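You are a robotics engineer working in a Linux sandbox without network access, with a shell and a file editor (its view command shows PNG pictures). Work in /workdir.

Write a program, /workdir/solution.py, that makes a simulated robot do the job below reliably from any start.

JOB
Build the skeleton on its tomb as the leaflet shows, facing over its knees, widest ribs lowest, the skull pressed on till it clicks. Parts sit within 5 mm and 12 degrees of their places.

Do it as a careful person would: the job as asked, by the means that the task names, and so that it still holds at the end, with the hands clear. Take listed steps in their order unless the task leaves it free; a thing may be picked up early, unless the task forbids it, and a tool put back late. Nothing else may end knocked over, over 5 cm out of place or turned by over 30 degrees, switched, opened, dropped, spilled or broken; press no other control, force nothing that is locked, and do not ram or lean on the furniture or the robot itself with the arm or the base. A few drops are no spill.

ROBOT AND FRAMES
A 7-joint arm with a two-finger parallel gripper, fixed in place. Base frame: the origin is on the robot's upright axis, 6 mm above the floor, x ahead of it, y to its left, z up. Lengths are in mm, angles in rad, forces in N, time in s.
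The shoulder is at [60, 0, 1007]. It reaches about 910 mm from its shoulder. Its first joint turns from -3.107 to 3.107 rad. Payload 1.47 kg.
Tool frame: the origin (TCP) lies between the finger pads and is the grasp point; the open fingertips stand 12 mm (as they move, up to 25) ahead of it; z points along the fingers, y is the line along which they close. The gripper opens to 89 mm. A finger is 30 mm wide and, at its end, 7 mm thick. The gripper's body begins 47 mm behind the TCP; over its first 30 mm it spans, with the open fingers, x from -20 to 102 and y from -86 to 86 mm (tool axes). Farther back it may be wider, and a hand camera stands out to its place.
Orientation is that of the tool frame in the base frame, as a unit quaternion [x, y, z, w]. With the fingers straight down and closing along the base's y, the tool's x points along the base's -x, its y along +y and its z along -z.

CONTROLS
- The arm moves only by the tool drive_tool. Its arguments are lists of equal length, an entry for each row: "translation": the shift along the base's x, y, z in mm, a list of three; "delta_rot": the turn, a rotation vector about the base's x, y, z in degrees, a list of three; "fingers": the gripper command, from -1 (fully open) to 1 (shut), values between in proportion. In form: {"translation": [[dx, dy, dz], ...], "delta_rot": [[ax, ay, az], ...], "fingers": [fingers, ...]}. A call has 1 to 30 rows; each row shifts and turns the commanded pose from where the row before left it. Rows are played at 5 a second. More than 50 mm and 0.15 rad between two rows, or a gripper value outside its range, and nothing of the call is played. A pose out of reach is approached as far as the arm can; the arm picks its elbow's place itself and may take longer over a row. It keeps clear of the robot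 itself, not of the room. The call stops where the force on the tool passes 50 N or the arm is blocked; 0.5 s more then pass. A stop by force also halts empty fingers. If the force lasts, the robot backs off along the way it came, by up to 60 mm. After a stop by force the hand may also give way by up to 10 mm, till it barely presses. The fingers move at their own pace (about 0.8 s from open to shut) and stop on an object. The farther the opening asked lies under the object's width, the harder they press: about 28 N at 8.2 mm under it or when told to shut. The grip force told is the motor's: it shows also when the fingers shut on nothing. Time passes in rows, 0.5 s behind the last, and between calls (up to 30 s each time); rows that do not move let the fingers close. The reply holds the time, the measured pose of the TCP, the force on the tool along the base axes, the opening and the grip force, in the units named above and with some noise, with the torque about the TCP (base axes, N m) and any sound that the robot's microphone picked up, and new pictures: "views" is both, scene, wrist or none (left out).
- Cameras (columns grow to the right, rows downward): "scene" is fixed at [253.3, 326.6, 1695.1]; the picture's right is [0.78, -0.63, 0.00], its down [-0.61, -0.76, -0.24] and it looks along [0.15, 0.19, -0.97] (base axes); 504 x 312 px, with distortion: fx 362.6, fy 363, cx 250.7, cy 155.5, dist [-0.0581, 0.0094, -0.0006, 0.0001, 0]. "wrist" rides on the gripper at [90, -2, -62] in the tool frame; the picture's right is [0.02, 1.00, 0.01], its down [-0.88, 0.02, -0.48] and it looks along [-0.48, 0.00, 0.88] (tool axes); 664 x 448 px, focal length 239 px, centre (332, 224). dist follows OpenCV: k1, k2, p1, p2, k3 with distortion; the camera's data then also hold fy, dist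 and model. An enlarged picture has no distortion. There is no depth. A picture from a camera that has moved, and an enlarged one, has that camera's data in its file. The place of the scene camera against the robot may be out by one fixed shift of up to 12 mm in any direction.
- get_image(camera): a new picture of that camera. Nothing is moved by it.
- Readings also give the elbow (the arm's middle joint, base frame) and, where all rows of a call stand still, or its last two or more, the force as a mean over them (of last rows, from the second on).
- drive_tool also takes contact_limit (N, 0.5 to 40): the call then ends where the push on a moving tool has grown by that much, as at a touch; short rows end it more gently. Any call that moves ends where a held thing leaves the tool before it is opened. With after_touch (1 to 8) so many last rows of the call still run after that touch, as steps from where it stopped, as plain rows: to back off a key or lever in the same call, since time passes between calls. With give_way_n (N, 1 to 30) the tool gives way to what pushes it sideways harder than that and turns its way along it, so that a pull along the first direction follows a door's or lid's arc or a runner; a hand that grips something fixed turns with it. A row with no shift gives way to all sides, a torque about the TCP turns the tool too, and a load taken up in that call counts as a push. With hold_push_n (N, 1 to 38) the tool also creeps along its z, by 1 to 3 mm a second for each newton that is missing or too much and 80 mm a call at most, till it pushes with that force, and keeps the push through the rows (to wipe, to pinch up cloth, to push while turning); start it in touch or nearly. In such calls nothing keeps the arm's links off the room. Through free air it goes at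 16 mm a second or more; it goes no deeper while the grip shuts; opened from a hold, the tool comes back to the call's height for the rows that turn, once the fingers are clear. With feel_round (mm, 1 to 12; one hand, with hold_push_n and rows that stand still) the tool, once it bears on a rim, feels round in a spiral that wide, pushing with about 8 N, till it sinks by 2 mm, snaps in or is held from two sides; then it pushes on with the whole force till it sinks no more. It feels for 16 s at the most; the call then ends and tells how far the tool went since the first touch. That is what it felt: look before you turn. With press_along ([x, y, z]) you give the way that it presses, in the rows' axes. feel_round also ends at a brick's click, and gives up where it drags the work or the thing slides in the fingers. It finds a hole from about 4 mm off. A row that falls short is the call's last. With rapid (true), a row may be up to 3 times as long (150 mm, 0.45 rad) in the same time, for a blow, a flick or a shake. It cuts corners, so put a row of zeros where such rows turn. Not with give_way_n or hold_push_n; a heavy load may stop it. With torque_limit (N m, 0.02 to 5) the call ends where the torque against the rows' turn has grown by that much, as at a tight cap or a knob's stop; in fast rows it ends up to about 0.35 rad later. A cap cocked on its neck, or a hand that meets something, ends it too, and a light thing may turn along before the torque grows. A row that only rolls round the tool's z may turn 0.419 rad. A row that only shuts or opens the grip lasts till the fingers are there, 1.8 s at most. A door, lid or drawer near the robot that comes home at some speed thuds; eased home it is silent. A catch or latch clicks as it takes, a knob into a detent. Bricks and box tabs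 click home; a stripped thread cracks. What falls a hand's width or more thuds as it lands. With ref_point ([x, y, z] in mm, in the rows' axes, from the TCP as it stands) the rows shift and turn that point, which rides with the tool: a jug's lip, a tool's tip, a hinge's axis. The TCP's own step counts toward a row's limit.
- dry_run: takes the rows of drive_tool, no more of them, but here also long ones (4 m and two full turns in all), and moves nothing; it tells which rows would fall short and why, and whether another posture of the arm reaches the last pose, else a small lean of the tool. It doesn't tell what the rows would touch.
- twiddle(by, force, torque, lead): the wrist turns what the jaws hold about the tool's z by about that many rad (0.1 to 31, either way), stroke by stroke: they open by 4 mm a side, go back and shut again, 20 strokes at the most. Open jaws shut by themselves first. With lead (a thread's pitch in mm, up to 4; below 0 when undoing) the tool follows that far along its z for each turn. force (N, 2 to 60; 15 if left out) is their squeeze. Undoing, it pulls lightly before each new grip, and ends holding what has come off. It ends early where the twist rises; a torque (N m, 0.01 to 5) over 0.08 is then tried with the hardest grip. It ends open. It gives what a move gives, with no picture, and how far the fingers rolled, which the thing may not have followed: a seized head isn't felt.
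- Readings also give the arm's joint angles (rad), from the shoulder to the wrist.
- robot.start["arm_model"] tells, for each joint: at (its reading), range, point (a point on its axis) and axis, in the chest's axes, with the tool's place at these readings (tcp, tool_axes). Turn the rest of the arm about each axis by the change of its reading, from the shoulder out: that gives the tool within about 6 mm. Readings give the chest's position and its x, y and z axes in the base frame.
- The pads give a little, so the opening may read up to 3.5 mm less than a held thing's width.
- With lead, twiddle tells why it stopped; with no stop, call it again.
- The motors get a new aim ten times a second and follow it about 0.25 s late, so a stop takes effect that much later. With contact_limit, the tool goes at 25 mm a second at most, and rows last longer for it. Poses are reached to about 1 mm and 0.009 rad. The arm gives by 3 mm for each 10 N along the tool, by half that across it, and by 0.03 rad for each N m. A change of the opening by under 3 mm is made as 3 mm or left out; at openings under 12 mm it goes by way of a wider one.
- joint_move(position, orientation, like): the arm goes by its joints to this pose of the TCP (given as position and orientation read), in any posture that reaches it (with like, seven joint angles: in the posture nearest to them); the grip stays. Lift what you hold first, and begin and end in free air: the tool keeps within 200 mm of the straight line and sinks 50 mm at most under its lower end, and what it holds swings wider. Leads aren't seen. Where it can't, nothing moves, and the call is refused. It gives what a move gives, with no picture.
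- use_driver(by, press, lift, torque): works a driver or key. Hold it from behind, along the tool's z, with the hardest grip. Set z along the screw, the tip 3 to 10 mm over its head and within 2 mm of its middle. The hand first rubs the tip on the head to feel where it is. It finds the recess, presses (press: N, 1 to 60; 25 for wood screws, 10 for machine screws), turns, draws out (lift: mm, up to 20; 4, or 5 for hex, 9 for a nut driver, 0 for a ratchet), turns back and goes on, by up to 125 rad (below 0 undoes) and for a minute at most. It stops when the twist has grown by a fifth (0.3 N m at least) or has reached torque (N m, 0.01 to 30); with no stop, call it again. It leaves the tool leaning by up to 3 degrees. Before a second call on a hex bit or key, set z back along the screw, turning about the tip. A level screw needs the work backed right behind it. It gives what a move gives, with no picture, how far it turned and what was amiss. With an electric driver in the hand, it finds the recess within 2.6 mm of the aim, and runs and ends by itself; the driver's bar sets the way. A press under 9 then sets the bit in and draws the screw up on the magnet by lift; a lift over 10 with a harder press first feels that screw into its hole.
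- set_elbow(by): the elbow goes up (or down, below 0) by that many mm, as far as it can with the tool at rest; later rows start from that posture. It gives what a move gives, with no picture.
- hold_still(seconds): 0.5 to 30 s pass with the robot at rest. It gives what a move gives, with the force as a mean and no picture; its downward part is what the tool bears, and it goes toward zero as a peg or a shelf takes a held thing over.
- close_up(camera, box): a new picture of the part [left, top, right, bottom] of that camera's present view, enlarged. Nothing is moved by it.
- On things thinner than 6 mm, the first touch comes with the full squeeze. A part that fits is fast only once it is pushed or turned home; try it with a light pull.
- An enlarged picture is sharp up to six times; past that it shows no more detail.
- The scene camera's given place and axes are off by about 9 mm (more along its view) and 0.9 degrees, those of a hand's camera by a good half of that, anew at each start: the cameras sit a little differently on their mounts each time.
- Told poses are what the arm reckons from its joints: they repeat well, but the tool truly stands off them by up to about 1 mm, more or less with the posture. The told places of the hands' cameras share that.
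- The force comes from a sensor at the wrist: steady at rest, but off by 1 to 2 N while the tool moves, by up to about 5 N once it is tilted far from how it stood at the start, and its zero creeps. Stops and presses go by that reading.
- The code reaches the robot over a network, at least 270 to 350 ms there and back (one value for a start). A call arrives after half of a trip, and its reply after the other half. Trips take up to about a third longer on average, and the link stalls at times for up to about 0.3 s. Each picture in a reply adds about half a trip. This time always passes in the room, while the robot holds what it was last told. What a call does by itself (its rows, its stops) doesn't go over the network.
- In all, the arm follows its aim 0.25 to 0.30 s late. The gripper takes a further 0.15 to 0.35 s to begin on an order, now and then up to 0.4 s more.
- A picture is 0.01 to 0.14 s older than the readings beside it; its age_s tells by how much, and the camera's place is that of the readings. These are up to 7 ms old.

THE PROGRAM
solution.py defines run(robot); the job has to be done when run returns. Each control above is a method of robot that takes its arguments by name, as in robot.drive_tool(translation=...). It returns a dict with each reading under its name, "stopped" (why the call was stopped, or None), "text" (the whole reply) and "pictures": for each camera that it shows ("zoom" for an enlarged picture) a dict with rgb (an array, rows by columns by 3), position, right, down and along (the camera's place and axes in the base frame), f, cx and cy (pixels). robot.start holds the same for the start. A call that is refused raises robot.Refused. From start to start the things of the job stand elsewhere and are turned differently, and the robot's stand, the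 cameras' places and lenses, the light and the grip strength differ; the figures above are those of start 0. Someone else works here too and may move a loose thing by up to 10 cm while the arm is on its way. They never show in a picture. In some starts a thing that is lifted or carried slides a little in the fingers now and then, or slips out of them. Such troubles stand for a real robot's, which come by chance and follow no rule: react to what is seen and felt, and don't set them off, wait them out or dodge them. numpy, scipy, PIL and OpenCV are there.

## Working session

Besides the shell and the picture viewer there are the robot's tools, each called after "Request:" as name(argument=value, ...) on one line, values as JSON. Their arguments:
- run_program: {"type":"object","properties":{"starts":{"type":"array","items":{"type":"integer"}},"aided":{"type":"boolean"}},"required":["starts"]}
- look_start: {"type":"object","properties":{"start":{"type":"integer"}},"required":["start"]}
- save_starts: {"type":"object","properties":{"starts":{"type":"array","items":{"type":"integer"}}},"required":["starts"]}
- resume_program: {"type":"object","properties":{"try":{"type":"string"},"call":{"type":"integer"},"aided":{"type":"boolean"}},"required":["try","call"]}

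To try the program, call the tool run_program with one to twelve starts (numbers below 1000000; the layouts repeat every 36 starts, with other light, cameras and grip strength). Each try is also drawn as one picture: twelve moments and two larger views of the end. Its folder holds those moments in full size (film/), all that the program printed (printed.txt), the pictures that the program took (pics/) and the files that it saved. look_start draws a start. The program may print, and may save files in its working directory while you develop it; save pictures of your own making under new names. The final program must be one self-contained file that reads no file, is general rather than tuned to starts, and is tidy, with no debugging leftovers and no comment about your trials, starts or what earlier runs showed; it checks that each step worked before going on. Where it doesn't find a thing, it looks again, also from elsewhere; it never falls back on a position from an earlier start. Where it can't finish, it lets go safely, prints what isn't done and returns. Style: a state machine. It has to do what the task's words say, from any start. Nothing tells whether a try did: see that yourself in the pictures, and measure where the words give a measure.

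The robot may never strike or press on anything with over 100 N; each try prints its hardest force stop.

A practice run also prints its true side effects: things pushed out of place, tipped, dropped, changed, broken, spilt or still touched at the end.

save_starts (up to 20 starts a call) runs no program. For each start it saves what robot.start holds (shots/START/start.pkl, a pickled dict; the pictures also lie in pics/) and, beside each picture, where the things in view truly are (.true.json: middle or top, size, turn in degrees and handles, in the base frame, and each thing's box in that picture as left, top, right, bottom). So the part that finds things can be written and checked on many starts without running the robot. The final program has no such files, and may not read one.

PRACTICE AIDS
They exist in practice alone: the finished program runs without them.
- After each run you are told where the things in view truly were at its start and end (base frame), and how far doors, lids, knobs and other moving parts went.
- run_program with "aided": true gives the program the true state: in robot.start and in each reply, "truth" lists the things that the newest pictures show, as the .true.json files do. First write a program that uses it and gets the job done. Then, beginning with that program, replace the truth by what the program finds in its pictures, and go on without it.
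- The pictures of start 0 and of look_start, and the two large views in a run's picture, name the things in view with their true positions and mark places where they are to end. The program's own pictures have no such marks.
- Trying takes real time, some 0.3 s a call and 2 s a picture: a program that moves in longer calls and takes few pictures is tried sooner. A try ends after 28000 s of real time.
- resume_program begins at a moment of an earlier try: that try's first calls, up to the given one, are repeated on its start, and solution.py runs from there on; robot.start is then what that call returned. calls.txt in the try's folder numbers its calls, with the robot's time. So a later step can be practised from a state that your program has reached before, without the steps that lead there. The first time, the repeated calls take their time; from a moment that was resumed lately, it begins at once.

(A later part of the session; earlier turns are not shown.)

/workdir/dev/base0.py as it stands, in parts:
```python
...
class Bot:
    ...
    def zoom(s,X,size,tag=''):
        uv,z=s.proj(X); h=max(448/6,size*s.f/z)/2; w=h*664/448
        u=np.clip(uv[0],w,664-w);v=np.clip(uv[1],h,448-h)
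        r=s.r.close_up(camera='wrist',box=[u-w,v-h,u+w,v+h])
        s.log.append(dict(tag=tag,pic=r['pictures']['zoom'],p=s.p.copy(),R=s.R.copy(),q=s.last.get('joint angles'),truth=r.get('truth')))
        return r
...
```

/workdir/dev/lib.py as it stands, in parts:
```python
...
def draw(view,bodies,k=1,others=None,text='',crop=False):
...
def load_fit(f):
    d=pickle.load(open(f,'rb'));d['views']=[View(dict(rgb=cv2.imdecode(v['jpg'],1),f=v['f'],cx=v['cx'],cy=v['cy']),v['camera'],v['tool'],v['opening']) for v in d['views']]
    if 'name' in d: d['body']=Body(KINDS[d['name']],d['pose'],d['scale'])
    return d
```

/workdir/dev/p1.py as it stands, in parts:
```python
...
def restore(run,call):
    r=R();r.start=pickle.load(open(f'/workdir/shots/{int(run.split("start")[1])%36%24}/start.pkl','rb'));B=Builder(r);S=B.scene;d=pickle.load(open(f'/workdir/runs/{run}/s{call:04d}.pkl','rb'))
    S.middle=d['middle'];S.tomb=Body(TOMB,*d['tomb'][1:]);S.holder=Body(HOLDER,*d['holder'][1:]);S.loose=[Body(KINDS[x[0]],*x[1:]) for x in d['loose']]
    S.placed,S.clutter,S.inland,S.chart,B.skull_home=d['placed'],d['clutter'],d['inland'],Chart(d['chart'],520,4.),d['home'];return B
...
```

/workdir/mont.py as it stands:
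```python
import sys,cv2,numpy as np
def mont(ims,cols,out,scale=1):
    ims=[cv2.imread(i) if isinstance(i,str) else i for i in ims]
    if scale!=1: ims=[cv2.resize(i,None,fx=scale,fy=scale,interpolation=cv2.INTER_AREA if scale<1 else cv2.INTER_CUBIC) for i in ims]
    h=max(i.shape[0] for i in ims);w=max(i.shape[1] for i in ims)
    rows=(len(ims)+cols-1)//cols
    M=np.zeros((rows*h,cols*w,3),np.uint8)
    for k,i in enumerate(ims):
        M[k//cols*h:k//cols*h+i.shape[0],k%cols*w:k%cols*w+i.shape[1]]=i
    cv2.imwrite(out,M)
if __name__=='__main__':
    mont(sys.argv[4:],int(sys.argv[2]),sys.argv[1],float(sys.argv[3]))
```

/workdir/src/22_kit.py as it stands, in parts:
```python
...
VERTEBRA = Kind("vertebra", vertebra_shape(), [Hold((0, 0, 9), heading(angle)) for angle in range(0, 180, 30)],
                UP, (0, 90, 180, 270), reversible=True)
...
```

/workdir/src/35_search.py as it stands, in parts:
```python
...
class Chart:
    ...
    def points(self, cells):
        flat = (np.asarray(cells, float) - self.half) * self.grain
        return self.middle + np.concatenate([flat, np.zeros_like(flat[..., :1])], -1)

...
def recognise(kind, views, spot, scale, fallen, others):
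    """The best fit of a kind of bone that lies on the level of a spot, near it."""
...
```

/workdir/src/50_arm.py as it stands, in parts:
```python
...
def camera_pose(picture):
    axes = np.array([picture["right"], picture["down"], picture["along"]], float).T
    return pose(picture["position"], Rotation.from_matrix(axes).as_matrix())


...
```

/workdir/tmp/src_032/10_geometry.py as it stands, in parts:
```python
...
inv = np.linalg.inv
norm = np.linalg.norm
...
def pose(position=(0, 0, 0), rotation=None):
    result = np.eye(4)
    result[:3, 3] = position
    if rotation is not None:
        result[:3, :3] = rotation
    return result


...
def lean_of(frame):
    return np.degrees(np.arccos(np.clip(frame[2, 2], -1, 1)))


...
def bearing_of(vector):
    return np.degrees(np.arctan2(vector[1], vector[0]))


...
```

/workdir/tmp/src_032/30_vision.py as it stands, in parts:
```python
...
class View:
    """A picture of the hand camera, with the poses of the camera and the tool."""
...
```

```bash
cd /workdir && cat src/30_vision.py; ls runs/032_start36 | grep -v '^f[0-9]' | head -40
```

```text
# ---------------------------------------------------------------- fitting shapes to pictures

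class View:
    """A picture of the hand camera, with the poses of the camera and the tool."""

    MIX = np.array([[1 / 3, 1 / 3, 1 / 3], [0.9, 0.0, -0.9], [-0.4, 0.8, -0.4]], np.float32)

    def __init__(self, picture, camera, tool, opening):
        self.rgb = np.ascontiguousarray(picture["rgb"], np.uint8)
        self.f = picture["f"]
        self.centre = np.array([picture["cx"], picture["cy"]]) - 0.5
        self.size = np.array(self.rgb.shape[1::-1])
        self.camera, self.tool, self.opening = camera, tool, opening
        self.colours = cv2.GaussianBlur(self.rgb.astype(np.float32), (0, 0), 0.7) @ self.MIX.T

    @property
    def eye(self):
        return self.camera[:3, 3]

    @cached_property
    def tints(self):
        return tints(self)

    @cached_property
    def ivory(self):
        return ivory(self)

    @cached_property
    def bare(self):
        return bare_table(self)

    def project(self, points):
        """Pixels and depths of points in the base frame."""
        local = (np.asarray(points, float) - self.eye) @ self.camera[:3, :3]
        depth = np.maximum(local[..., 2], 3.0)
        return self.centre + self.f * local[..., :2] / depth[..., None], depth

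    def rays(self, pixels):
        flat = (np.asarray(pixels, float) - self.centre) / self.f
        return unit(np.concatenate([flat, np.ones_like(flat[..., :1])], -1)) @ self.camera[:3, :3].T

    def on_level(self, pixels, z):
        rays = self.rays(pixels)
        return self.eye + rays * (z - self.eye[2]) / np.minimum(rays[..., 2:], -0.05)

    def shows(self, points, margin=3):
        """Which points are inside the picture and not behind a finger."""
        pixels, depth = self.project(points)
        shown = (depth > 10) & (pixels > margin).all(1) & (pixels < self.size - 1 - margin).all(1)
        to_tool = inv(self.tool)
        eye = apply(to_tool, self.eye)
        way = apply(to_tool, points) - eye + 1e-9
        for low, high in finger_boxes(self.opening):
            one, other = (low - 0.7 - eye) / way, (high + 0.7 - eye) / way
            enters = np.minimum(one, other).max(1)
            shown &= (enters > 1) | (enters > np.maximum(one, other).min(1))
        return shown

    def silhouettes(self, shape, frame):
        """For each solid, its outline as a closed loop of points in the base frame."""
        eye, loops = apply(inv(frame), self.eye), []
        for grazed in shape.grazing_points(eye):
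            points = apply(frame, grazed)
            order = cv2.convexHull(self.project(points)[0].astype(np.float32), returnPoints=False)[:, 0]
            loops.append(points[np.r_[order, order[0]]])
        return loops

    def fill(self, loops):
        mask = np.zeros(self.rgb.shape[:2], np.uint8)
        for loop in loops:
            pixels = np.clip(self.project(loop)[0], -2e4, 2e4)
            cv2.fillConvexPoly(mask, np.round(pixels * 8).astype(np.int32), 1, shift=3)
        return mask

    def depths(self, points):
        """A half-size map of the nearest depth of surfaces given as points about 3 mm apart."""
        pixels, depth = self.project(points)
        inside = (pixels > 0).all(1) & (pixels < self.size - 1).all(1)
        (x, y), depth = np.round(pixels[inside] / 2).astype(int).T, depth[inside]
        spans = np.minimum(1.25 ** np.round(np.emath.logn(1.25, 1.15 * self.f / depth)), 60).astype(int)
        nearest = np.full(self.size[::-1] // 2 + 1, 1e4, np.float32)
        for span in np.unique(spans):
            layer, alike_far = np.full_like(nearest, 1e4), spans == span
            np.minimum.at(layer, (y[alike_far], x[alike_far]), depth[alike_far])
            nearest = np.minimum(nearest, cv2.erode(layer, np.ones((2 * span + 1, 2 * span + 1), np.uint8)))
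        return nearest


@dataclass(eq=False)
class Body:
    """A shape at a pose and a scale. Its score is the share of its outline found in pictures."""
    shape: Shape
    pose: np.ndarray
    scale: float
    score: float = 0.0

    @property
    def frame(self):
        return self.pose @ np.diag([self.scale] * 3 + [1])

    @property
    def position(self):
        return self.pose[:3, 3]

    @property
    def middle(self):
        return self.point(self.shape.skin().mean(0))

    def at(self, new_pose):
        return Body(self.shape, new_pose, self.scale, self.score)

    def point(self, local):
        return apply(self.frame, local)

    def skin(self):
        return self.point(self.shape.skin())


@dataclass
class Outline:
    """Samples along the edges that a body should show in a view."""
    points: np.ndarray
    pixels: np.ndarray
    depth: np.ndarray
    normals: np.ndarray
    dark: np.ndarray
    weight: np.ndarray
    line: np.ndarray


def pick(image, pixels):
    x, y = np.round(pixels).astype(int).T
    return image[np.clip(y, 0, image.shape[0] - 1), np.clip(x, 0, image.shape[1] - 1)]


def outline(body, view, hidden=None, spacing=4.0):
    frame = body.frame
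    loops = view.silhouettes(body.shape, frame)
    eye = apply(inv(frame), view.eye)
    lines = [(k, loop, False, 1.0) for k, loop in enumerate(loops) if body.shape.solids[k].traced]
    for k, rim in enumerate(body.shape.rims, len(loops)):
        if rim.faces_eye(eye):
            lines.append((k, apply(frame, rim.points), rim.dark, rim.weight))
    columns = [(np.zeros((0, 3)), np.zeros((0, 2)), np.zeros(0, bool), np.zeros(0), np.zeros(0, int))]
    for k, line, dark, weight in lines:
        pixels, depth = view.project(line)
        steps = np.diff(pixels, axis=0)
        run = np.r_[0, np.cumsum(norm(steps, axis=1) + 1e-9)]
        count = int(np.clip(run[-1] / spacing, 12 if dark else 2, 800))
        place = np.interp((np.arange(count) + 0.5) * run[-1] / count, run, np.arange(len(run)))
        i, part = place.astype(int), place % 1
        part = part / depth[i + 1] / (part / depth[i + 1] + (1 - part) / depth[i])
        columns.append((line[i] + part[:, None] * (line[i + 1] - line[i]), unit(steps[i])[:, ::-1] * (-1, 1),
                        np.full(count, dark), np.full(count, weight), np.full(count, k)))
    points, normals, dark, weight, line = (np.concatenate(column) for column in zip(*columns))
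    pixels, depth = view.project(points)
    keep = view.shows(points)
    keep &= (line >= len(loops)) | (pick(view.fill(loops), pixels - 2.0 * normals) == 0)
    if hidden is not None:
        keep &= pick(hidden, pixels / 2) > depth - 5
    return Outline(*(column[keep] for column in (points, pixels, depth, normals, dark, weight, line)))


def find_edges(view, samples, reach, count=3):
    """The strongest edges across each sample: their offsets (px) and how much each is trusted."""
    steps = np.arange(-reach - 2, reach + 3, dtype=np.float32)
    tangents = samples.normals[:, ::-1] * (1, -1)
    profile = 0
    for side in (-1.5, 0.0, 1.5):
        grid = (samples.pixels + side * tangents)[:, None] + steps[:, None] * samples.normals[:, None]
        profile = profile + cv2.remap(view.colours, grid.astype(np.float32), None, cv2.INTER_CUBIC,
                                      borderMode=cv2.BORDER_REPLICATE) / 3
    slope = (profile[:, 2:] - profile[:, :-2]) / 2
    strength = np.where(samples.dark[:, None], np.maximum(slope[..., 0], -0.6 * slope[..., 0]), norm(slope, axis=2))
    before, middle, after = strength[:, :-2], strength[:, 1:-1], strength[:, 2:]
    floor = ndimage.grey_opening(strength, size=(1, 9), mode="nearest")[:, 1:-1]
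    peaks = np.where((middle >= before) & (middle > after), middle - floor, 0)
    offsets = steps[2:-2] + np.clip(0.5 * (after - before) / np.maximum(2 * middle - before - after, 1e-6), -1, 1)
    best = np.argsort(-peaks, axis=1)[:, :count]
    peaks, offsets = np.take_along_axis(peaks, best, 1), np.take_along_axis(offsets, best, 1)
    return offsets, np.clip((peaks - 0.7) / 1.6, 0, 1) * np.sqrt(peaks / (peaks[:, :1] + 1e-6))


def agreement(body, views, masks):
    """The share of a body's outline that lies on edges in the views."""
    found = total = 0.0
    for view, hidden in zip(views, masks):
        samples = outline(body, view, hidden)
        if len(samples.pixels):
            offsets, trust = find_edges(view, samples, 6)
            near = np.abs(offsets) < (0.7 + 0.2 * view.f / samples.depth)[:, None]
            found += samples.weight @ (trust * near).max(1)
            total += samples.weight.sum()
    return found / max(total, 60.0)


def in_sight(body, views, others):
    """Whether the views should show enough of a body, past the other things' points, to tell where it is."""
    return sum(len(outline(body, view, view.depths(others)).pixels) for view in views) > 70


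def fit(body, views, spread, reach, others=None, axes=np.eye(3), pivot=None):
    """Move a body till its outline lies on the edges in the views.

    spread tells how far it may be off: three shifts and three turns (about pivot, along axes)
    and the scale. Edges are first sought within reach (mm). others are points on things that may hide it."""
    spread = np.r_[spread[:3], np.radians(spread[3:6]), spread[6]]
    masks = [None if others is None else view.depths(others) for view in views]
    pivot = body.position if pivot is None else pivot
    start, state = body, np.zeros(7)
    for window in (reach, reach * 0.6, reach * 0.3, reach * 0.15, 0.0, 0.0):
        columns = []
        for view, hidden in zip(views, masks):
            samples = outline(body, view, hidden)
            if len(samples.pixels) < 5:
                continue
            grain = samples.depth / view.f
            offsets, trust = find_edges(view, samples, int(np.clip(max(window, 0.5) / np.median(grain), 3, 60)))
            slant = -(samples.normals * (samples.pixels - view.centre)).sum(1) / view.f
            across = np.c_[samples.normals, slant] @ view.camera[:3, :3].T
            lever = samples.points - pivot - axes @ (state * spread)[:3]
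            rows = np.c_[across @ axes, np.cross(lever, across) @ axes,
                         (across * (samples.points - body.position)).sum(1)]
            columns.append((rows * spread, offsets * grain[:, None], trust, samples.weight, grain))
        if not columns:
            return Body(start.shape, start.pose, start.scale)
        rows, offsets, trust, weight, grain = (np.concatenate(column) for column in zip(*columns))
        weight = weight * min(1.0, 60 * len(columns) / weight.sum()) / (0.06 + 0.3 * grain + 0.05 * window) ** 2
        step = np.zeros(7)
        for share in (0.7, 0.5, 0.35, 0.25, 0.18, 0.12):
            width = (share * window + 0.12 + 0.7 * grain)[:, None]
            belief = trust / (1 + ((offsets - (rows @ step)[:, None]) / width) ** 2) ** 2
            chosen = np.take_along_axis(offsets, belief.argmax(1)[:, None], 1)[:, 0]
            weighted = rows.T * (weight * belief.max(1))
            step = np.linalg.solve(weighted @ rows + np.eye(7), weighted @ chosen - state)
        state += step
        change = state * spread
        motion = pose(pivot + axes @ change[:3], Rotation.from_rotvec(axes @ change[3:6]).as_matrix()) @ pose(-pivot)
        body = Body(start.shape, motion @ start.pose, start.scale * (1 + change[6]))
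    body.score = agreement(body, views, masks)
    return body


calls.txt
film
film.png
log.txt
pics
printed.txt
round1.pkl
round2.pkl
round3.pkl
round4.pkl
round5.pkl
round6.pkl
round7.pkl
s0092.pkl
s0118.pkl
s0144.pkl
s0180.pkl
s0261.pkl
s0285.pkl
s0354.pkl
s0524.pkl
s0700.pkl
s0872.pkl
s1047.pkl
solution.py
```

```bash
cd /workdir && cat dev/lib.py; sed -n 205,245p runs/032_start36/log.txt | cut -c1-150; cat > dev/spotv.py <<'E'
# views of an identify call from run pics
from lib import *
def zooms(run):
    return sorted(glob.glob(f'/workdir/runs/{run}/pics/*zoom.json'),key=lambda f:int(f.split('/')[-1].split('_')[0]))
def rig(run):
    F=zooms(run);d=load_fit(sorted(glob.glob(f'/workdir/runs/{run}/f*.pkl'))[0]);d=d if isinstance(d,dict) else d[0]
    v=d['views'][0]
    f0=min(F,key=lambda f:norm(np.array(json.load(open(f))['position'])-v.eye))
    told=camera_pose(json.load(open(f0)));return inv(told)@v.camera,inv(v.tool)@told
def getv(f,R):
    j=json.load(open(f));j['rgb']=cv2.imread(f.replace('json','png'))[:,:,::-1];c=camera_pose(j);return View(j,c@R[0],c@inv(R[1]),88.9)
E
ls runs/032_start36/pics | sed -n 1,10p; ls runs/032_start36/pics | wc -l; sed -n 395,402p runs/032_start36/calls.txt | cut -c1-150
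```

```text
import glob,pickle,sys,json,time
sys.path.insert(0,'/workdir');sys.path.insert(0,'/workdir/dev')
from mont import mont
import cal0
for _f in sorted(glob.glob('/workdir/src/*.py')): exec(compile(open(_f).read(),_f,'exec'))
np.set_printoptions(precision=2,suppress=True,linewidth=200)
def load_old(run):
    L=pickle.load(open(f'/workdir/runs/{run}/log.pkl','rb'))
    x=cal0.calibrate([l['pic'] for l in L if l['tag'] in('cal','mid')])[0]
    fix=pose(x[3:6],Rotation.from_rotvec(x[:3]/1000).as_matrix())
    told=lambda p:pose(p['position'],Rotation.from_matrix(np.array([p['right'],p['down'],p['along']]).T).as_matrix())
    M=np.mean([inv(pose(l['p'],l['R']))@told(l['pic']) for l in L if l['tag']=='cal'],0);M[:3,:3]=Rotation.from_matrix(M[:3,:3]).as_matrix()
    V=[]
    for l in L:
        w=l['pic']['rgb'].shape[1]>600;c=told(l['pic'])
        v=View(l['pic'],c@fix if w else c,c@inv(M) if w else pose(l['p'],l['R']),l.get('opening') or 88.8);v.tag=l['tag'];v.truth=l.get('truth');V.append(v)
    return V
def truth(s):
    T={}
    for c in('scene','wrist'):
        for t in json.load(open(f'/workdir/shots/{s}/pics/000_{c}.true.json'))['things']: T[(t['name'],tuple(t['centre']))]=t
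    return list(T.values())
def draw(view,bodies,k=1,others=None,text='',crop=False):
    im=cv2.resize(view.rgb[:,:,::-1],None,fx=k,fy=k,interpolation=cv2.INTER_CUBIC).copy();P=[]
    for b in bodies:
        s=outline(b,view,None if others is None else view.depths(others))
        if not len(s.pixels): continue
        o,t=find_edges(view,s,6);ok=(t*(np.abs(o)<(0.7+0.2*view.f/s.depth)[:,None])).max(1)
        for p,g in zip(s.pixels,ok): cv2.circle(im,tuple(np.round(((p+.5)*k-.5)*8).astype(int)),7,(0,200,0) if g>.5 else (0,0,255),-1,cv2.LINE_AA,3)
        P.append(s.pixels*k)
    if crop and P:
        P=np.vstack(P);a=np.maximum(P.min(0)-25,0).astype(int);b=(P.max(0)+25).astype(int);im=im[a[1]:b[1],a[0]:b[0]].copy()
    cv2.putText(im,text,(5,15),0,.5,(0,0,255))
    return im
def ortho(view,T,half,res=8,grid=5):
    "picture of the plane z=0 of frame T with a mm grid"
    hx,hy=half if np.ndim(half) else (half,half)
    xs=np.arange(-hx,hx,1/res);ys=np.arange(hy,-hy,-1/res);X,Y=np.meshgrid(xs,ys)
    uv=view.project(apply(T,np.dstack([X,Y,0*X])))[0].astype(np.float32)
    im=cv2.remap(view.rgb[:,:,::-1].copy(),uv,None,cv2.INTER_CUBIC);ov=im.copy()
    for g in range(-200,200,grid):
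        c=(0,0,255) if g==0 else (255,0,0) if g%10==0 else (255,200,0)
        cv2.line(ov,(int((g+hx)*res),0),(int((g+hx)*res),9999),c);cv2.line(ov,(0,int((hy-g)*res)),(9999,int((hy-g)*res)),c)
    return cv2.addWeighted(im,.75,ov,.25,0)
def load_pic(f,fix=np.eye(4),opening=88.8):
    import os
    def rd(f):
        j=json.load(open(f.replace('.png','.json')));j['rgb']=cv2.imread(f)[:,:,::-1];return j
    j=rd(f);c=camera_pose(j)
    M=pose([90,-2,-62],Rotation.from_matrix(np.array([[0,1,0],[-.88,0,-.48],[-.48,0,.88]]).T).as_matrix())
    return View(j,c@fix,c@inv(M),opening)
KINDS={k.name:k for k,_ in STEPS};KINDS.update({'wide ribs':WIDE_RIBS,'middle ribs':MIDDLE_RIBS,'narrow ribs':NARROW_RIBS});KINDS['tomb']=TOMB;KINDS['holder']=HOLDER
def load_fit(f):
    d=pickle.load(open(f,'rb'));d['views']=[View(dict(rgb=cv2.imdecode(v['jpg'],1),f=v['f'],cx=v['cx'],cy=v['cy']),v['camera'],v['tool'],v['opening']) for v in d['views']]
    if 'name' in d: d['body']=Body(KINDS[d['name']],d['pose'],d['scale'])
    return d
     travel [ 444.  560. 1048.] -> [ 574.  340. 1048.] lean 10 () want [ 0.58  0.34  0.    1.41  0.    1.21 -0.01] got [ 0.59  0.34 -0.01  1.41  0.   
   fit#49 see_place vertebra 0.38 d [ 0.8  0.6 -2.2] r [ 5.8 -4.  -2.9] 
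   fit#50 see_place vertebra 0.40 d [ 1.1  0.8 -2.5] r [ 6.3 -9.   2.1] 
   fit#51 see_place vertebra 0.41 d [ 1.   0.8 -2.5] r [ 5.7 -8.5  5.8] 
     travel [ 575.  341. 1048.] -> [ 313.  638. 1048.] lean 10 () want [ 1.19  0.69  0.    0.88  0.    1.4  -0.  ] got [ 1.19  0.69  0.02  0.88 -0.01 
     travel [ 313.  638. 1048.] -> [ 132.  253. 1028.] lean 30 () want [ 1.75 -0.74  0.    2.55 -0.51  1.49  1.91] got [ 1.67 -0.74  0.06  2.55 -0.47 
     travel [ 132.  253. 1028.] -> [  63.  584. 1048.] lean 10 () want [ 1.51  0.53  0.    1.08  0.13  1.66 -2.33] got [ 1.5   0.53  0.02  1.08  0.11 
   spot [336.4 535.2 733.6] vertebra 0.72 [335.6 538.7 743.2] yaw 12 lean 90
   cpu 4.6
[677s c354] CHOOSE step 4
[677s c354] NUDGE step 4
     travel [  62.  584. 1048.] -> [347. 566. 815.] lean 0 () want [ 1.1   0.72  0.    1.45  0.    0.97 -1.25] got [ 1.08  0.72  0.02  1.46 -0.02  0.9
   drive True err [ 0.3  0.4 -0. ] F [-0.2  0.   0.2] op 0.0
   KEY c359 stopped in row 11 : the force on the tool changed by as much as was asked; the commanded pose now lies on the row's line, as far along as 
   drive False err [25.6 26.8  0.5] F [-2.   0.5  0.9] op 0.0
   drive True err [ 0.5  0.1 -0.3] F [-0.2  0.1 -0. ] op 0.0
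[702s c361] SURVEY step 4
     travel [298. 516. 800.] -> [ 247.  527. 1042.] lean 30 () want [ 1.23 -0.08  0.    2.11  0.    0.58  0.  ] got [ 1.18 -0.08  0.05  2.12  0.01  0.
     travel [ 247.  528. 1042.] -> [ 425.  398. 1042.] lean 30 () want [ 0.83 -0.14  0.    2.18  0.    0.57  0.  ] got [ 0.82 -0.14  0.01  2.19  0.01 
     travel [ 425.  397. 1042.] -> [ 287.  329. 1042.] lean 10 () want [ 1.06 -0.28  0.    2.13 -0.18  1.29  1.54] got [ 1.06 -0.28  0.    2.13 -0.18 
     travel [ 288.  329. 1042.] -> [ 180.  402. 1042.] lean 0 () want [ 1.28 -0.2   0.    2.04  0.    1.3   2.09] got [ 1.22 -0.2   0.06  2.04  0.01  
     travel [ 180.  402. 1042.] -> [ 181.  381. 1042.] lean 30 () want [ 1.26 -0.65  0.    2.6   0.    0.67  0.  ] got [ 1.24 -0.65  0.02  2.6   0.02 
     travel [ 181.  381. 1042.] -> [   7.  557. 1042.] lean 30 () want [ 1.67 -0.08  0.    2.11  0.    0.58  0.  ] got [ 1.59 -0.07  0.08  2.11  0.01 
     travel [   7.  557. 1042.] -> [  49.  420. 1042.] lean 10 () want [ 1.5  -0.19  0.    2.04  0.18  1.32 -1.71] got [ 1.48 -0.19  0.02  2.04  0.18 
     travel [  49.  420. 1042.] -> [ 234.  490. 1042.] lean 20 () want [ 1.09  0.27  0.    1.49  0.31  1.55 -2.09] got [ 1.11  0.27 -0.03  1.49  0.31 
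     travel [ 234.  490. 1042.] -> [ 384.  463. 1028.] lean 30 () want [ 0.96 -0.04  0.    2.12  0.01  0.54 -0.01] got [ 1.11 -0.04 -0.15  2.12 -0.01 
   fit#52 find_tomb tomb 0.99 d [-0.2 -0.   0. ] r [0. 0. 0.] 
     travel [ 384.  463. 1029.] -> [ 575.  340. 1048.] lean 10 () want [ 0.58  0.34  0.    1.41  0.    1.21 -0.01] got [ 0.59  0.34 -0.01  1.42  0.01 
     travel [ 575.  340. 1048.] -> [ 272.  654. 1048.] lean 10 () want [ 1.26  0.7   0.    0.86  0.    1.41 -0.  ] got [ 1.25  0.69  0.02  0.87 -0.01 
   fit#53 see_place vertebra 0.48 d [ 0.1  0.4 -2.1] r [-1.6 -2.1 -4.4] 
   fit#54 see_place vertebra 0.47 d [ 0.1  0.4 -2.1] r [-1.8 -2.  -5.6] 
   fit#55 see_place vertebra 0.48 d [ 0.2  0.4 -2.1] r [-2.2 -2.7 -0.5] 
     travel [ 272.  654. 1048.] -> [ 179.  559. 1028.] lean 30 () want [ 1.36 -0.02  0.    2.1   0.01  0.54 -0.01] got [ 1.28 -0.02  0.08  2.1   0.01 
     travel [ 180.  559. 1028.] -> [ 119.  333. 1048.] lean 10 () want [ 1.28 -0.49  0.    2.28  0.18  1.35 -1.58] got [ 1.26 -0.5   0.02  2.29  0.19 
     travel [ 118.  333. 1048.] -> [ 556.  311. 1048.] lean 10 () want [ 0.56  0.23  0.    1.57  0.    1.17 -0.01] got [ 0.57  0.23 -0.02  1.57  0.01 
   spot [332.4 515.2 733.6] vertebra 0.21 [326.6 518.4 743.9] yaw -118 lean 90
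     travel [ 557.  311. 1048.] -> [ 361.  636. 1028.] lean 30 () want [ 1.13  0.42  0.    1.52  0.    0.68 -0.01] got [ 1.1   0.41  0.03  1.52 -0.01 
     travel [ 360.  636. 1028.] -> [ 681.  328. 1048.] lean 10 () want [ 0.49  0.83  0.    0.63  0.    1.5  -0.  ] got [ 0.49  0.83 -0.01  0.65  0.01 
     travel [ 682.  327. 1048.] -> [ 578.  413. 1028.] lean 30 () want [ 0.67  0.27  0.    1.72  0.    0.62 -0.01] got [ 0.63  0.28  0.05  1.72 -0.03 
   spot [460.4 527.2 733.6] vertebra 0.00 [451.4 489.  733.6] yaw 55 lean 0
     travel [ 578.  414. 1028.] -> [ 356.  443. 1028.] lean 30 () want [ 0.98 -0.15  0.    2.24  0.01  0.53 -0.01] got [ 0.94 -0.15  0.04  2.24  0.02 
000_scene.json
000_scene.png
000_wrist.json
000_wrist.png
006_wrist.json
006_wrist.png
011_wrist.json
011_wrist.png
016_wrist.json
016_wrist.png
500
395 759.3 s joint_move
396 761.1 s drive_tool
397 761.4 s close_up
398 762.0 s close_up
399 763.4 s drive_tool
400 765.5 s joint_move
401 767.2 s drive_tool
402 767.6 s close_up
```

```bash
cd /workdir/dev && ls ../runs/032_start36/pics | grep -E '^(3[3-9]|4[0-3])[0-9]_zoom.png' | tr '\n' ' '; cat > t_v.py <<'E'
from spotv import *
run='032_start36';R=rig(run);F=zooms(run);n=lambda f:int(f.split('/')[-1].split('_')[0])
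sel=[f for f in F if 340<=n(f)<=354]+[f for f in F if 407<=n(f)<=422];print([n(f) for f in sel])
V=[getv(f,R) for f in sel]
mont([v.rgb[:,:,::-1] for v in V]+[cv2.cvtColor((np.nan_to_num(v.ivory)*255).astype(np.uint8),8) for v in V],3,'/workdir/tmp/m.png',0.55)
E
python3 t_v.py
```

```text
330_zoom.png 335_zoom.png 379_zoom.png 380_zoom.png 384_zoom.png 388_zoom.png 393_zoom.png 398_zoom.png 403_zoom.png []Traceback (most recent call last):
  File "/workdir/dev/t_v.py", line 5, in <module>
    mont([v.rgb[:,:,::-1] for v in V]+[cv2.cvtColor((np.nan_to_num(v.ivory)*255).astype(np.uint8),8) for v in V],3,'/workdir/tmp/m.png',0.55)
    ~~~~^^^^^^^^^^^^^^^^^^^^^^^^^^^^^^^^^^^^^^^^^^^^^^^^^^^^^^^^^^^^^^^^^^^^^^^^^^^^^^^^^^^^^^^^^^^^^^^^^^^^^^^^^^^^^^^^^^^^^^^^^^^^^^^^^^^^^
  File "/workdir/mont.py", line 5, in mont
    h=max(i.shape[0] for i in ims);w=max(i.shape[1] for i in ims)
ValueError: max() iterable argument is empty
```

View /workdir/tmp/m.png

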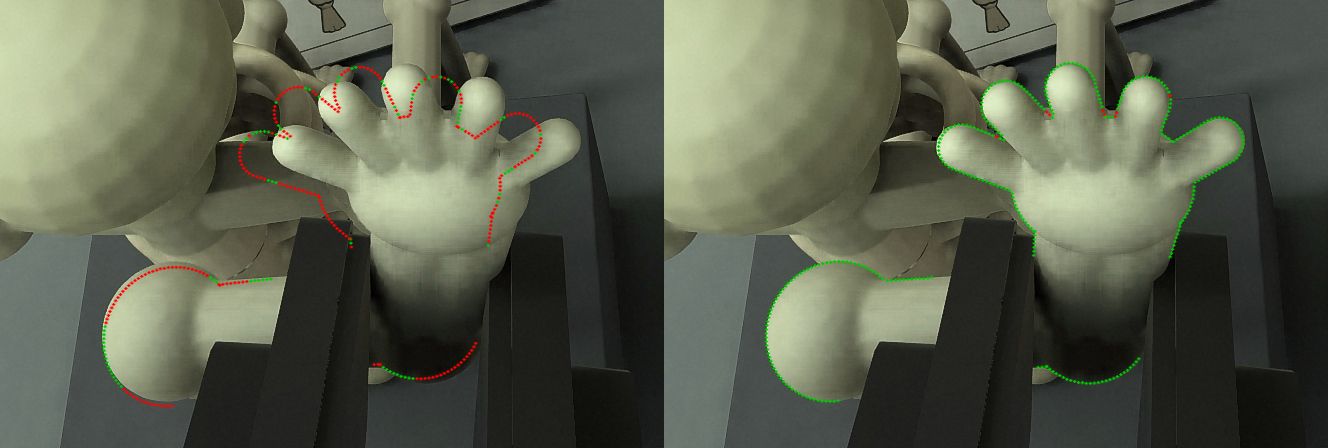

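```bash
cd /workdir/dev && ls ../runs/032_start36/pics | grep -E '^(3[0-9]|4[0-3])[0-9]_zoom.png' | tr '\n' ' '; sed -i 's/340<=n(f)<=354/322<=n(f)<=336/; s/407<=n(f)<=422/390<=n(f)<=404/' t_v.py; python3 t_v.py
```

```text
300_zoom.png 304_zoom.png 309_zoom.png 318_zoom.png 319_zoom.png 324_zoom.png 326_zoom.png 330_zoom.png 335_zoom.png 379_zoom.png 380_zoom.png 384_zoom.png 388_zoom.png 393_zoom.png 398_zoom.png 403_zoom.png [324, 326, 330, 335, 393, 398, 403]
```

View /workdir/tmp/m.png

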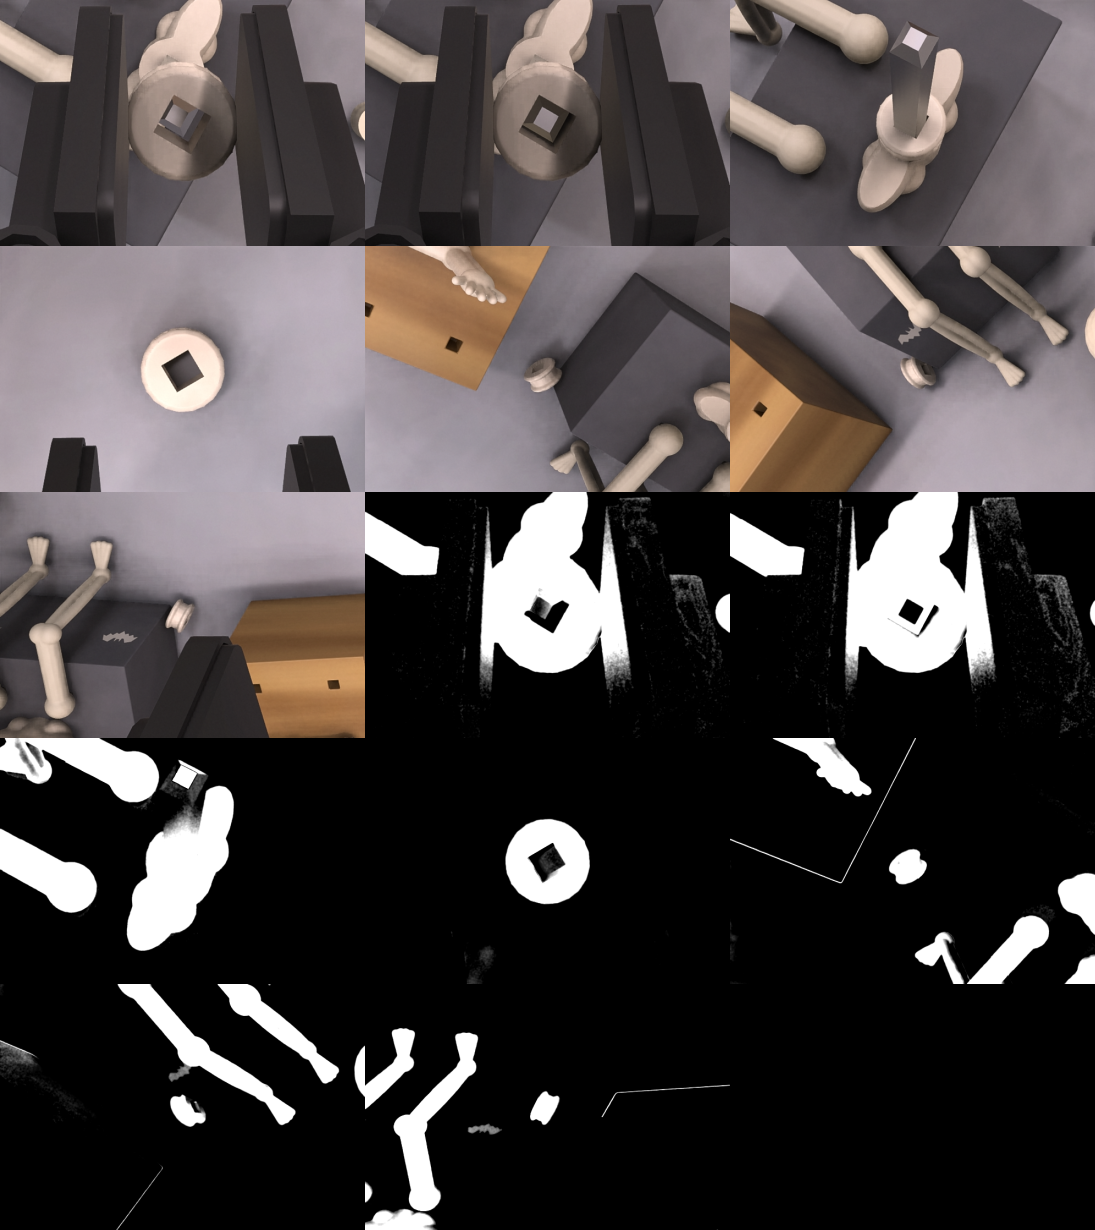

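```bash
cd /workdir/dev && ls ../runs/032_start36/pics | grep -E '^(4[0-9])[0-9]_zoom.png' | tr '\n' ' '; cat > t_v.py <<'E'
from spotv import *
from p1 import restore
run='032_start36';R=rig(run);F=zooms(run);n=lambda f:int(f.split('/')[-1].split('_')[0])
sel=[f for f in F if 404<=n(f)][4:7];print([n(f) for f in sel])
V=[getv(f,R) for f in sel];B=restore(run,524);S=B.scene;o=S.points(clutter=False)
import lib
_l=lib.likeness
def lk(*a):
    r=_l(*a)
    if a[-1]==1: print('final likeness',r.score)
    return r
lib.likeness=lk
_f=lib.fit
def ft(*a,**k):
    r=_f(*a,**k);print('fit',a[0].score,r.score,r.middle,lean_of(r.pose),bearing_of(r.pose[:3,2]));return r
lib.fit=ft
b=recognise(VERTEBRA,V,np.array([332.4,515.2,733.6]),S.scale,True,o);print(b.score)
mont([draw(v,[b],others=o) for v in V]+[cv2.cvtColor((np.nan_to_num(v.ivory)*255).astype(np.uint8),8) for v in V],3,'/workdir/tmp/m.png',0.7)
E
python3 t_v.py
```

```text
403_zoom.png 448_zoom.png 449_zoom.png 453_zoom.png 458_zoom.png 463_zoom.png 467_zoom.png 471_zoom.png 475_zoom.png 479_zoom.png 484_zoom.png 488_zoom.png 492_zoom.png 496_zoom.png [463, 467, 471]
fit 0.5160671472549438 0.833679752604241 [331.24 516.4  743.8 ] 90.57423494187387 154.9178239837816
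fit 0.5160671472549438 0.6936811938835883 [331.28 516.42 743.94] 90.6391877728263 154.76983713046081
fit 0.515861451625824 0.8240566629189825 [331.2  516.28 743.75] 90.5820360680954 154.88585073879426
fit 0.5157297849655151 0.8195258032378732 [331.16 516.24 743.92] 90.68160800683681 154.98090608793586
fit 0.5145582556724548 0.8262312872625819 [331.15 516.23 743.97] 90.73194141902607 155.1046124758559
fit 0.5143579244613647 0.853890986216289 [331.23 516.38 743.93] 90.57888582041184 154.90179115536833
fit 0.512119472026825 0.8374695717081474 [331.24 516.38 743.92] 90.5667115892537 154.9280714065529
fit 0.5117136836051941 0.8355088791690276 [331.21 516.29 743.71] 90.50666632328495 154.81863558102862
fit 0.511624813079834 0.8539540313097289 [331.54 516.05 743.98] 89.55031284279079 -24.776533955351248
fit 0.5079519748687744 0.6038258527734466 [331.47 516.   743.96] 88.82463203335277 -24.90762827176405
fit 0.8539540313097289 0.8373127390404005 [331.54 516.06 743.98] 89.49546870502216 -24.781255247338432
final likeness 0.5167301297187805
0.2234959507654134
```

View /workdir/tmp/m.png

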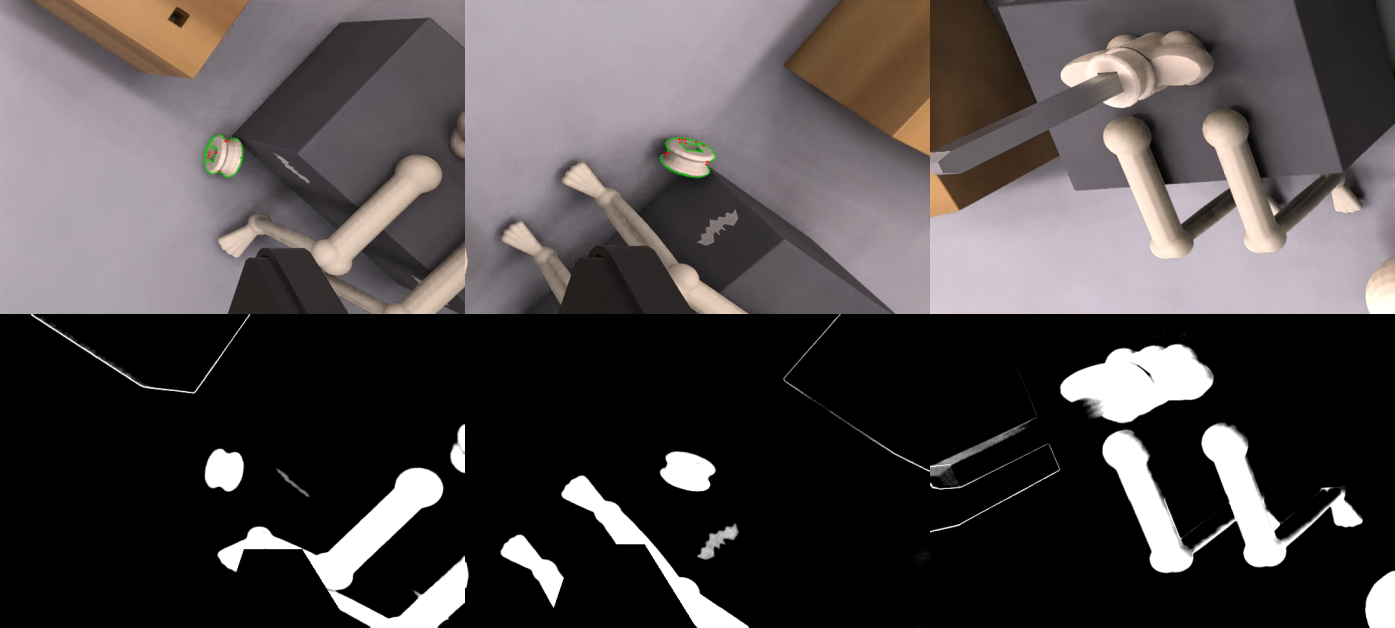

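```bash
cd /workdir && grep -n -B2 -A8 "cost 10.65" runs/032_start43/log.txt | cut -c1-150; grep -n -A8 "NUDGE" runs/032_start40/log.txt | head -24 | cut -c1-150; grep -n -B22 -A10 "slid too far" runs/032_start40/log.txt | cut -c1-150; python3 - <<'E'
import cv2,glob
from mont import mont
ims=[]
for s in (43,40):
    F=sorted(glob.glob(f'runs/032_start{s}/pics/*zoom.png'),key=lambda f:int(f.split('/')[-1].split('_')[0]))
    ims+=[cv2.imread(f) for f in F[-3:]]
mont(ims,3,'tmp/m.png',0.7)
E
```

```text
154-[477s c254] CHOOSE step 3
155-   cpu 5.6
156:   plan vertebra w 21.8 mid [-9.   0.  17.3] lean 5/5 sw 0.0/0.0 aside 15 to 3 cost 10.65 x [0.5 0.9 0.1]
157-[477s c254] APPROACH step 3
158-     travel [ 324.  522. 1056.] -> [233. 671. 825.] lean 5 (0.0,) want [ 1.31  0.86  0.    1.2   0.02  0.99 -0.17] got [ 1.3   0.86  0.02  1.2  -0
159-   fit#40 measure_loose vertebra 0.95 d [0.5 0.9 0.1] r [ 0.   0.  -0.2] 
160-[490s c258] GRIP step 3
161-   drive True err [ 0.2  0.2 -0.6] F [ 0.4 -0.1  0. ] op 33.2
162-   drive True err [ 0.2  0.1 -0.5] F [ 0.3 -0.1  0.2] op 22.0
163-[499s c261] CARRY step 3
164-     travel [234. 676. 789.] -> [257. 394. 971.] lean 5 (0.0,) want [ 1.06 -0.09  0.    2.12  0.1   1.12 -1.82] got [ 1.08 -0.09 -0.02  2.12  0.09
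1175:[1205s c591] NUDGE step 11
1176-     travel [ 668.  276. 1024.] -> [644. 355. 799.] lean 46 () want [0.33 0.91 0.   1.33 0.97 1.04 0.18] got [0.3  0.91 0.04 1.34 0.94 1.03 0.18]
1177-   drive True err [ 0.   0.9 -0.3] F [-0.1 -1.7  0.6] op 0.0
1178-   drive True err [-1.   1.8 -0.2] F [ 0.1 -1.7  0.6] op 0.0
1179-   cpu 40.4
1180-[1253s c597] SURVEY step 11
1181-     travel [659. 435. 788.] -> [ 348.  480. 1042.] lean 30 () want [ 1.03 -0.08  0.    2.12 -0.    0.58  0.  ] got [ 0.92 -0.07  0.11  2.11  0.0
1182-     travel [ 349.  480. 1042.] -> [ 497.  317. 1042.] lean 30 () want [ 0.63 -0.14  0.    2.19 -0.    0.57  0.  ] got [ 0.69 -0.14 -0.07  2.19 -
1183-     travel [ 497.  317. 1042.] -> [ 348.  278. 1042.] lean 10 () want [ 0.87 -0.28  0.    2.13 -0.18  1.29  1.54] got [ 0.83 -0.28  0.04  2.13 -
--
1218:[1360s c664] NUDGE step 11
1219-     travel [ 345.  620. 1023.] -> [644. 354. 799.] lean 46 () want [0.33 0.91 0.   1.33 0.97 1.04 0.18] got [0.28 0.91 0.08 1.34 0.91 1.01 0.2 ]
1220-   drive True err [ 0.2 -0.   0.6] F [-0.1 -1.6  0.8] op 0.0
1221-   drive True err [0.2 0.1 0.3] F [-0.1 -1.7  0.9] op 0.0
1222-   cpu 40.1
1223-[1408s c670] SURVEY step 11
1224-     travel [660. 433. 789.] -> [ 540.  288. 1042.] lean 30 () want [ 0.54 -0.08  0.    2.12 -0.    0.58  0.  ] got [ 0.54 -0.07  0.    2.11 -0.0
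1225-     travel [ 540.  289. 1042.] -> [ 595.   75. 1042.] lean 30 () want [ 0.14 -0.14  0.    2.19 -0.    0.57  0.  ] got [ 0.15 -0.14 -0.01  2.19 -
1226-     travel [ 595.   75. 1042.] -> [ 445.  110. 1042.] lean 10 () want [ 0.38 -0.28  0.    2.13 -0.18  1.29  1.54] got [ 0.37 -0.28  0.    2.13 -
--
1264:[1536s c745] NUDGE step 11
1265-     travel [ 630.  104. 1013.] -> [644. 355. 799.] lean 46 () want [0.33 0.91 0.   1.33 0.97 1.04 0.18] got [0.31 0.91 0.03 1.33 0.94 1.04 0.19]
1266-   drive True err [-0.4  0.7 -0.6] F [-0.2 -2.   1.2] op 0.0
1267-   drive True err [-0.5  1.8 -0.2] F [-0.2 -1.9  1.4] op 0.0
1111-   fit#857 fitted arm 0.38 d [ 1.6 -0.6  0.6] r [-2.5 -0.3  4.2] 
1112-   fit#858 fitted arm 0.46 d [4.2 0.  0.9] r [ 0.7  3.  -3.8] 
1113-   fit#859 fitted arm 0.51 d [-0.7 -5.  -3.5] r [ 5.8 -2.3 -0.8] 
1114-   fit#860 fitted arm 0.46 d [ 0.5 -1.7  2.3] r [-1.2  1.6  1.3] 
1115-   fit#861 fitted arm 0.63 d [-0.9 -0.4  5.3] r [-2.1  4.7  2.2] 
1116-   fit#862 fitted arm 0.66 d [-4.4 -3.2 -9.8] r [  3.2 -12.6  -2.4] 
1117-   fit#863 fitted arm 0.21 d [ 4.8 -1.9 -0.7] r [1.7 5.5 5.3] 
1118-   fit#864 fitted arm 0.26 d [-2.7 -0.3  1.7] r [ 6.7  0.4 -5.3] 
1119-   fit#865 fitted arm 0.54 d [-0.9 -0.  -4.2] r [ 3.2 -4.2 -4. ] 
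1120-   fit#866 fitted arm 0.67 d [ 5.6  1.6 10.7] r [-1.5 15.4 -4. ] 
1121-   fit#867 fitted arm 0.44 d [ 7.   0.9 -4.4] r [-5.2 -1.2  0.4] 
1122-   fit#868 fitted arm 0.56 d [-4.9  0.4 -3.8] r [-4.2 -6.6  0.6] 
1123-   fit#869 fitted arm 0.57 d [ 3.1 -0.5  0.2] r [-0.1  2.7 -3.2] 
1124-   fit#870 fitted arm 0.40 d [ 4.5 -0.8 -7.1] r [ 2.5 -3.5 -0.8] 
1125-   fit#871 fitted arm 0.50 d [ 4.8  0.8 -0.9] r [ 4.5  3.3 -6.6] 
1126-   fit#872 fitted arm 0.55 d [ 7.1  3.1 -2.4] r [ 4.1  0.3 -7.1] 
1127-   fit#873 fitted arm 0.50 d [-1.1 -0.5 -5.8] r [ 1.2 -4.8 -1.7] 
1128-   fit#874 fitted arm 0.49 d [-0.   0.4  0.5] r [ 0.6 -0.8 -1.1] 
1129-   fit#875 fitted arm 0.64 d [ 3.5 -2.   0.6] r [0.5 4.4 0. ] 
1130-   fit#876 fitted arm 0.47 d [-0.1  0.4  0.2] r [-2.2  0.3  1.5] 
1131-   fit#877 fitted arm 0.37 d [-4.3 -1.5 -0.1] r [-0.3 -2.   2.3] 
1132-[1064s c508] ADAPT step 11
1133:  !! Setback('the arm has slid too far in the fingers')
1134-[1064s c508] RECOVER step 11
1135-   drive True err [ 0.6  0.1 -0.5] F [-3.1 -2.2 11.1] op 10.4
1136-   KEY c527 heard : thud
1137-   drive True err [ 2.9 -0.6 -0.6] F [-0.5 -0.8  0.4] op 30.4
1138-[1106s c528] SURVEY step 11
1139-     travel [ 576.  429. 1020.] -> [ 495.  352. 1042.] lean 30 () want [ 0.68 -0.08  0.    2.12 -0.    0.58  0.  ] got [ 0.68 -0.07  0.01  2.11 -
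1140-     travel [ 495.  352. 1042.] -> [ 579.  149. 1042.] lean 30 () want [ 0.28 -0.14  0.    2.19 -0.    0.57  0.  ] got [ 0.28 -0.14 -0.    2.18 -
1141-     travel [ 579.  149. 1042.] -> [ 426.  163. 1042.] lean 10 () want [ 0.52 -0.28  0.    2.13 -0.18  1.29  1.54] got [ 0.49 -0.29  0.02  2.13 -
1142-     travel [ 425.  162. 1042.] -> [ 372.  281. 1042.] lean 0 () want [ 0.73 -0.2   0.    2.04 -0.    1.3   2.09] got [ 0.69 -0.2   0.04  2.04  0
1143-     travel [ 372.  281. 1042.] -> [ 362.  262. 1042.] lean 30 () want [ 0.72 -0.65  0.    2.6  -0.    0.67  0.  ] got [ 0.71 -0.65  0.    2.6  -
```

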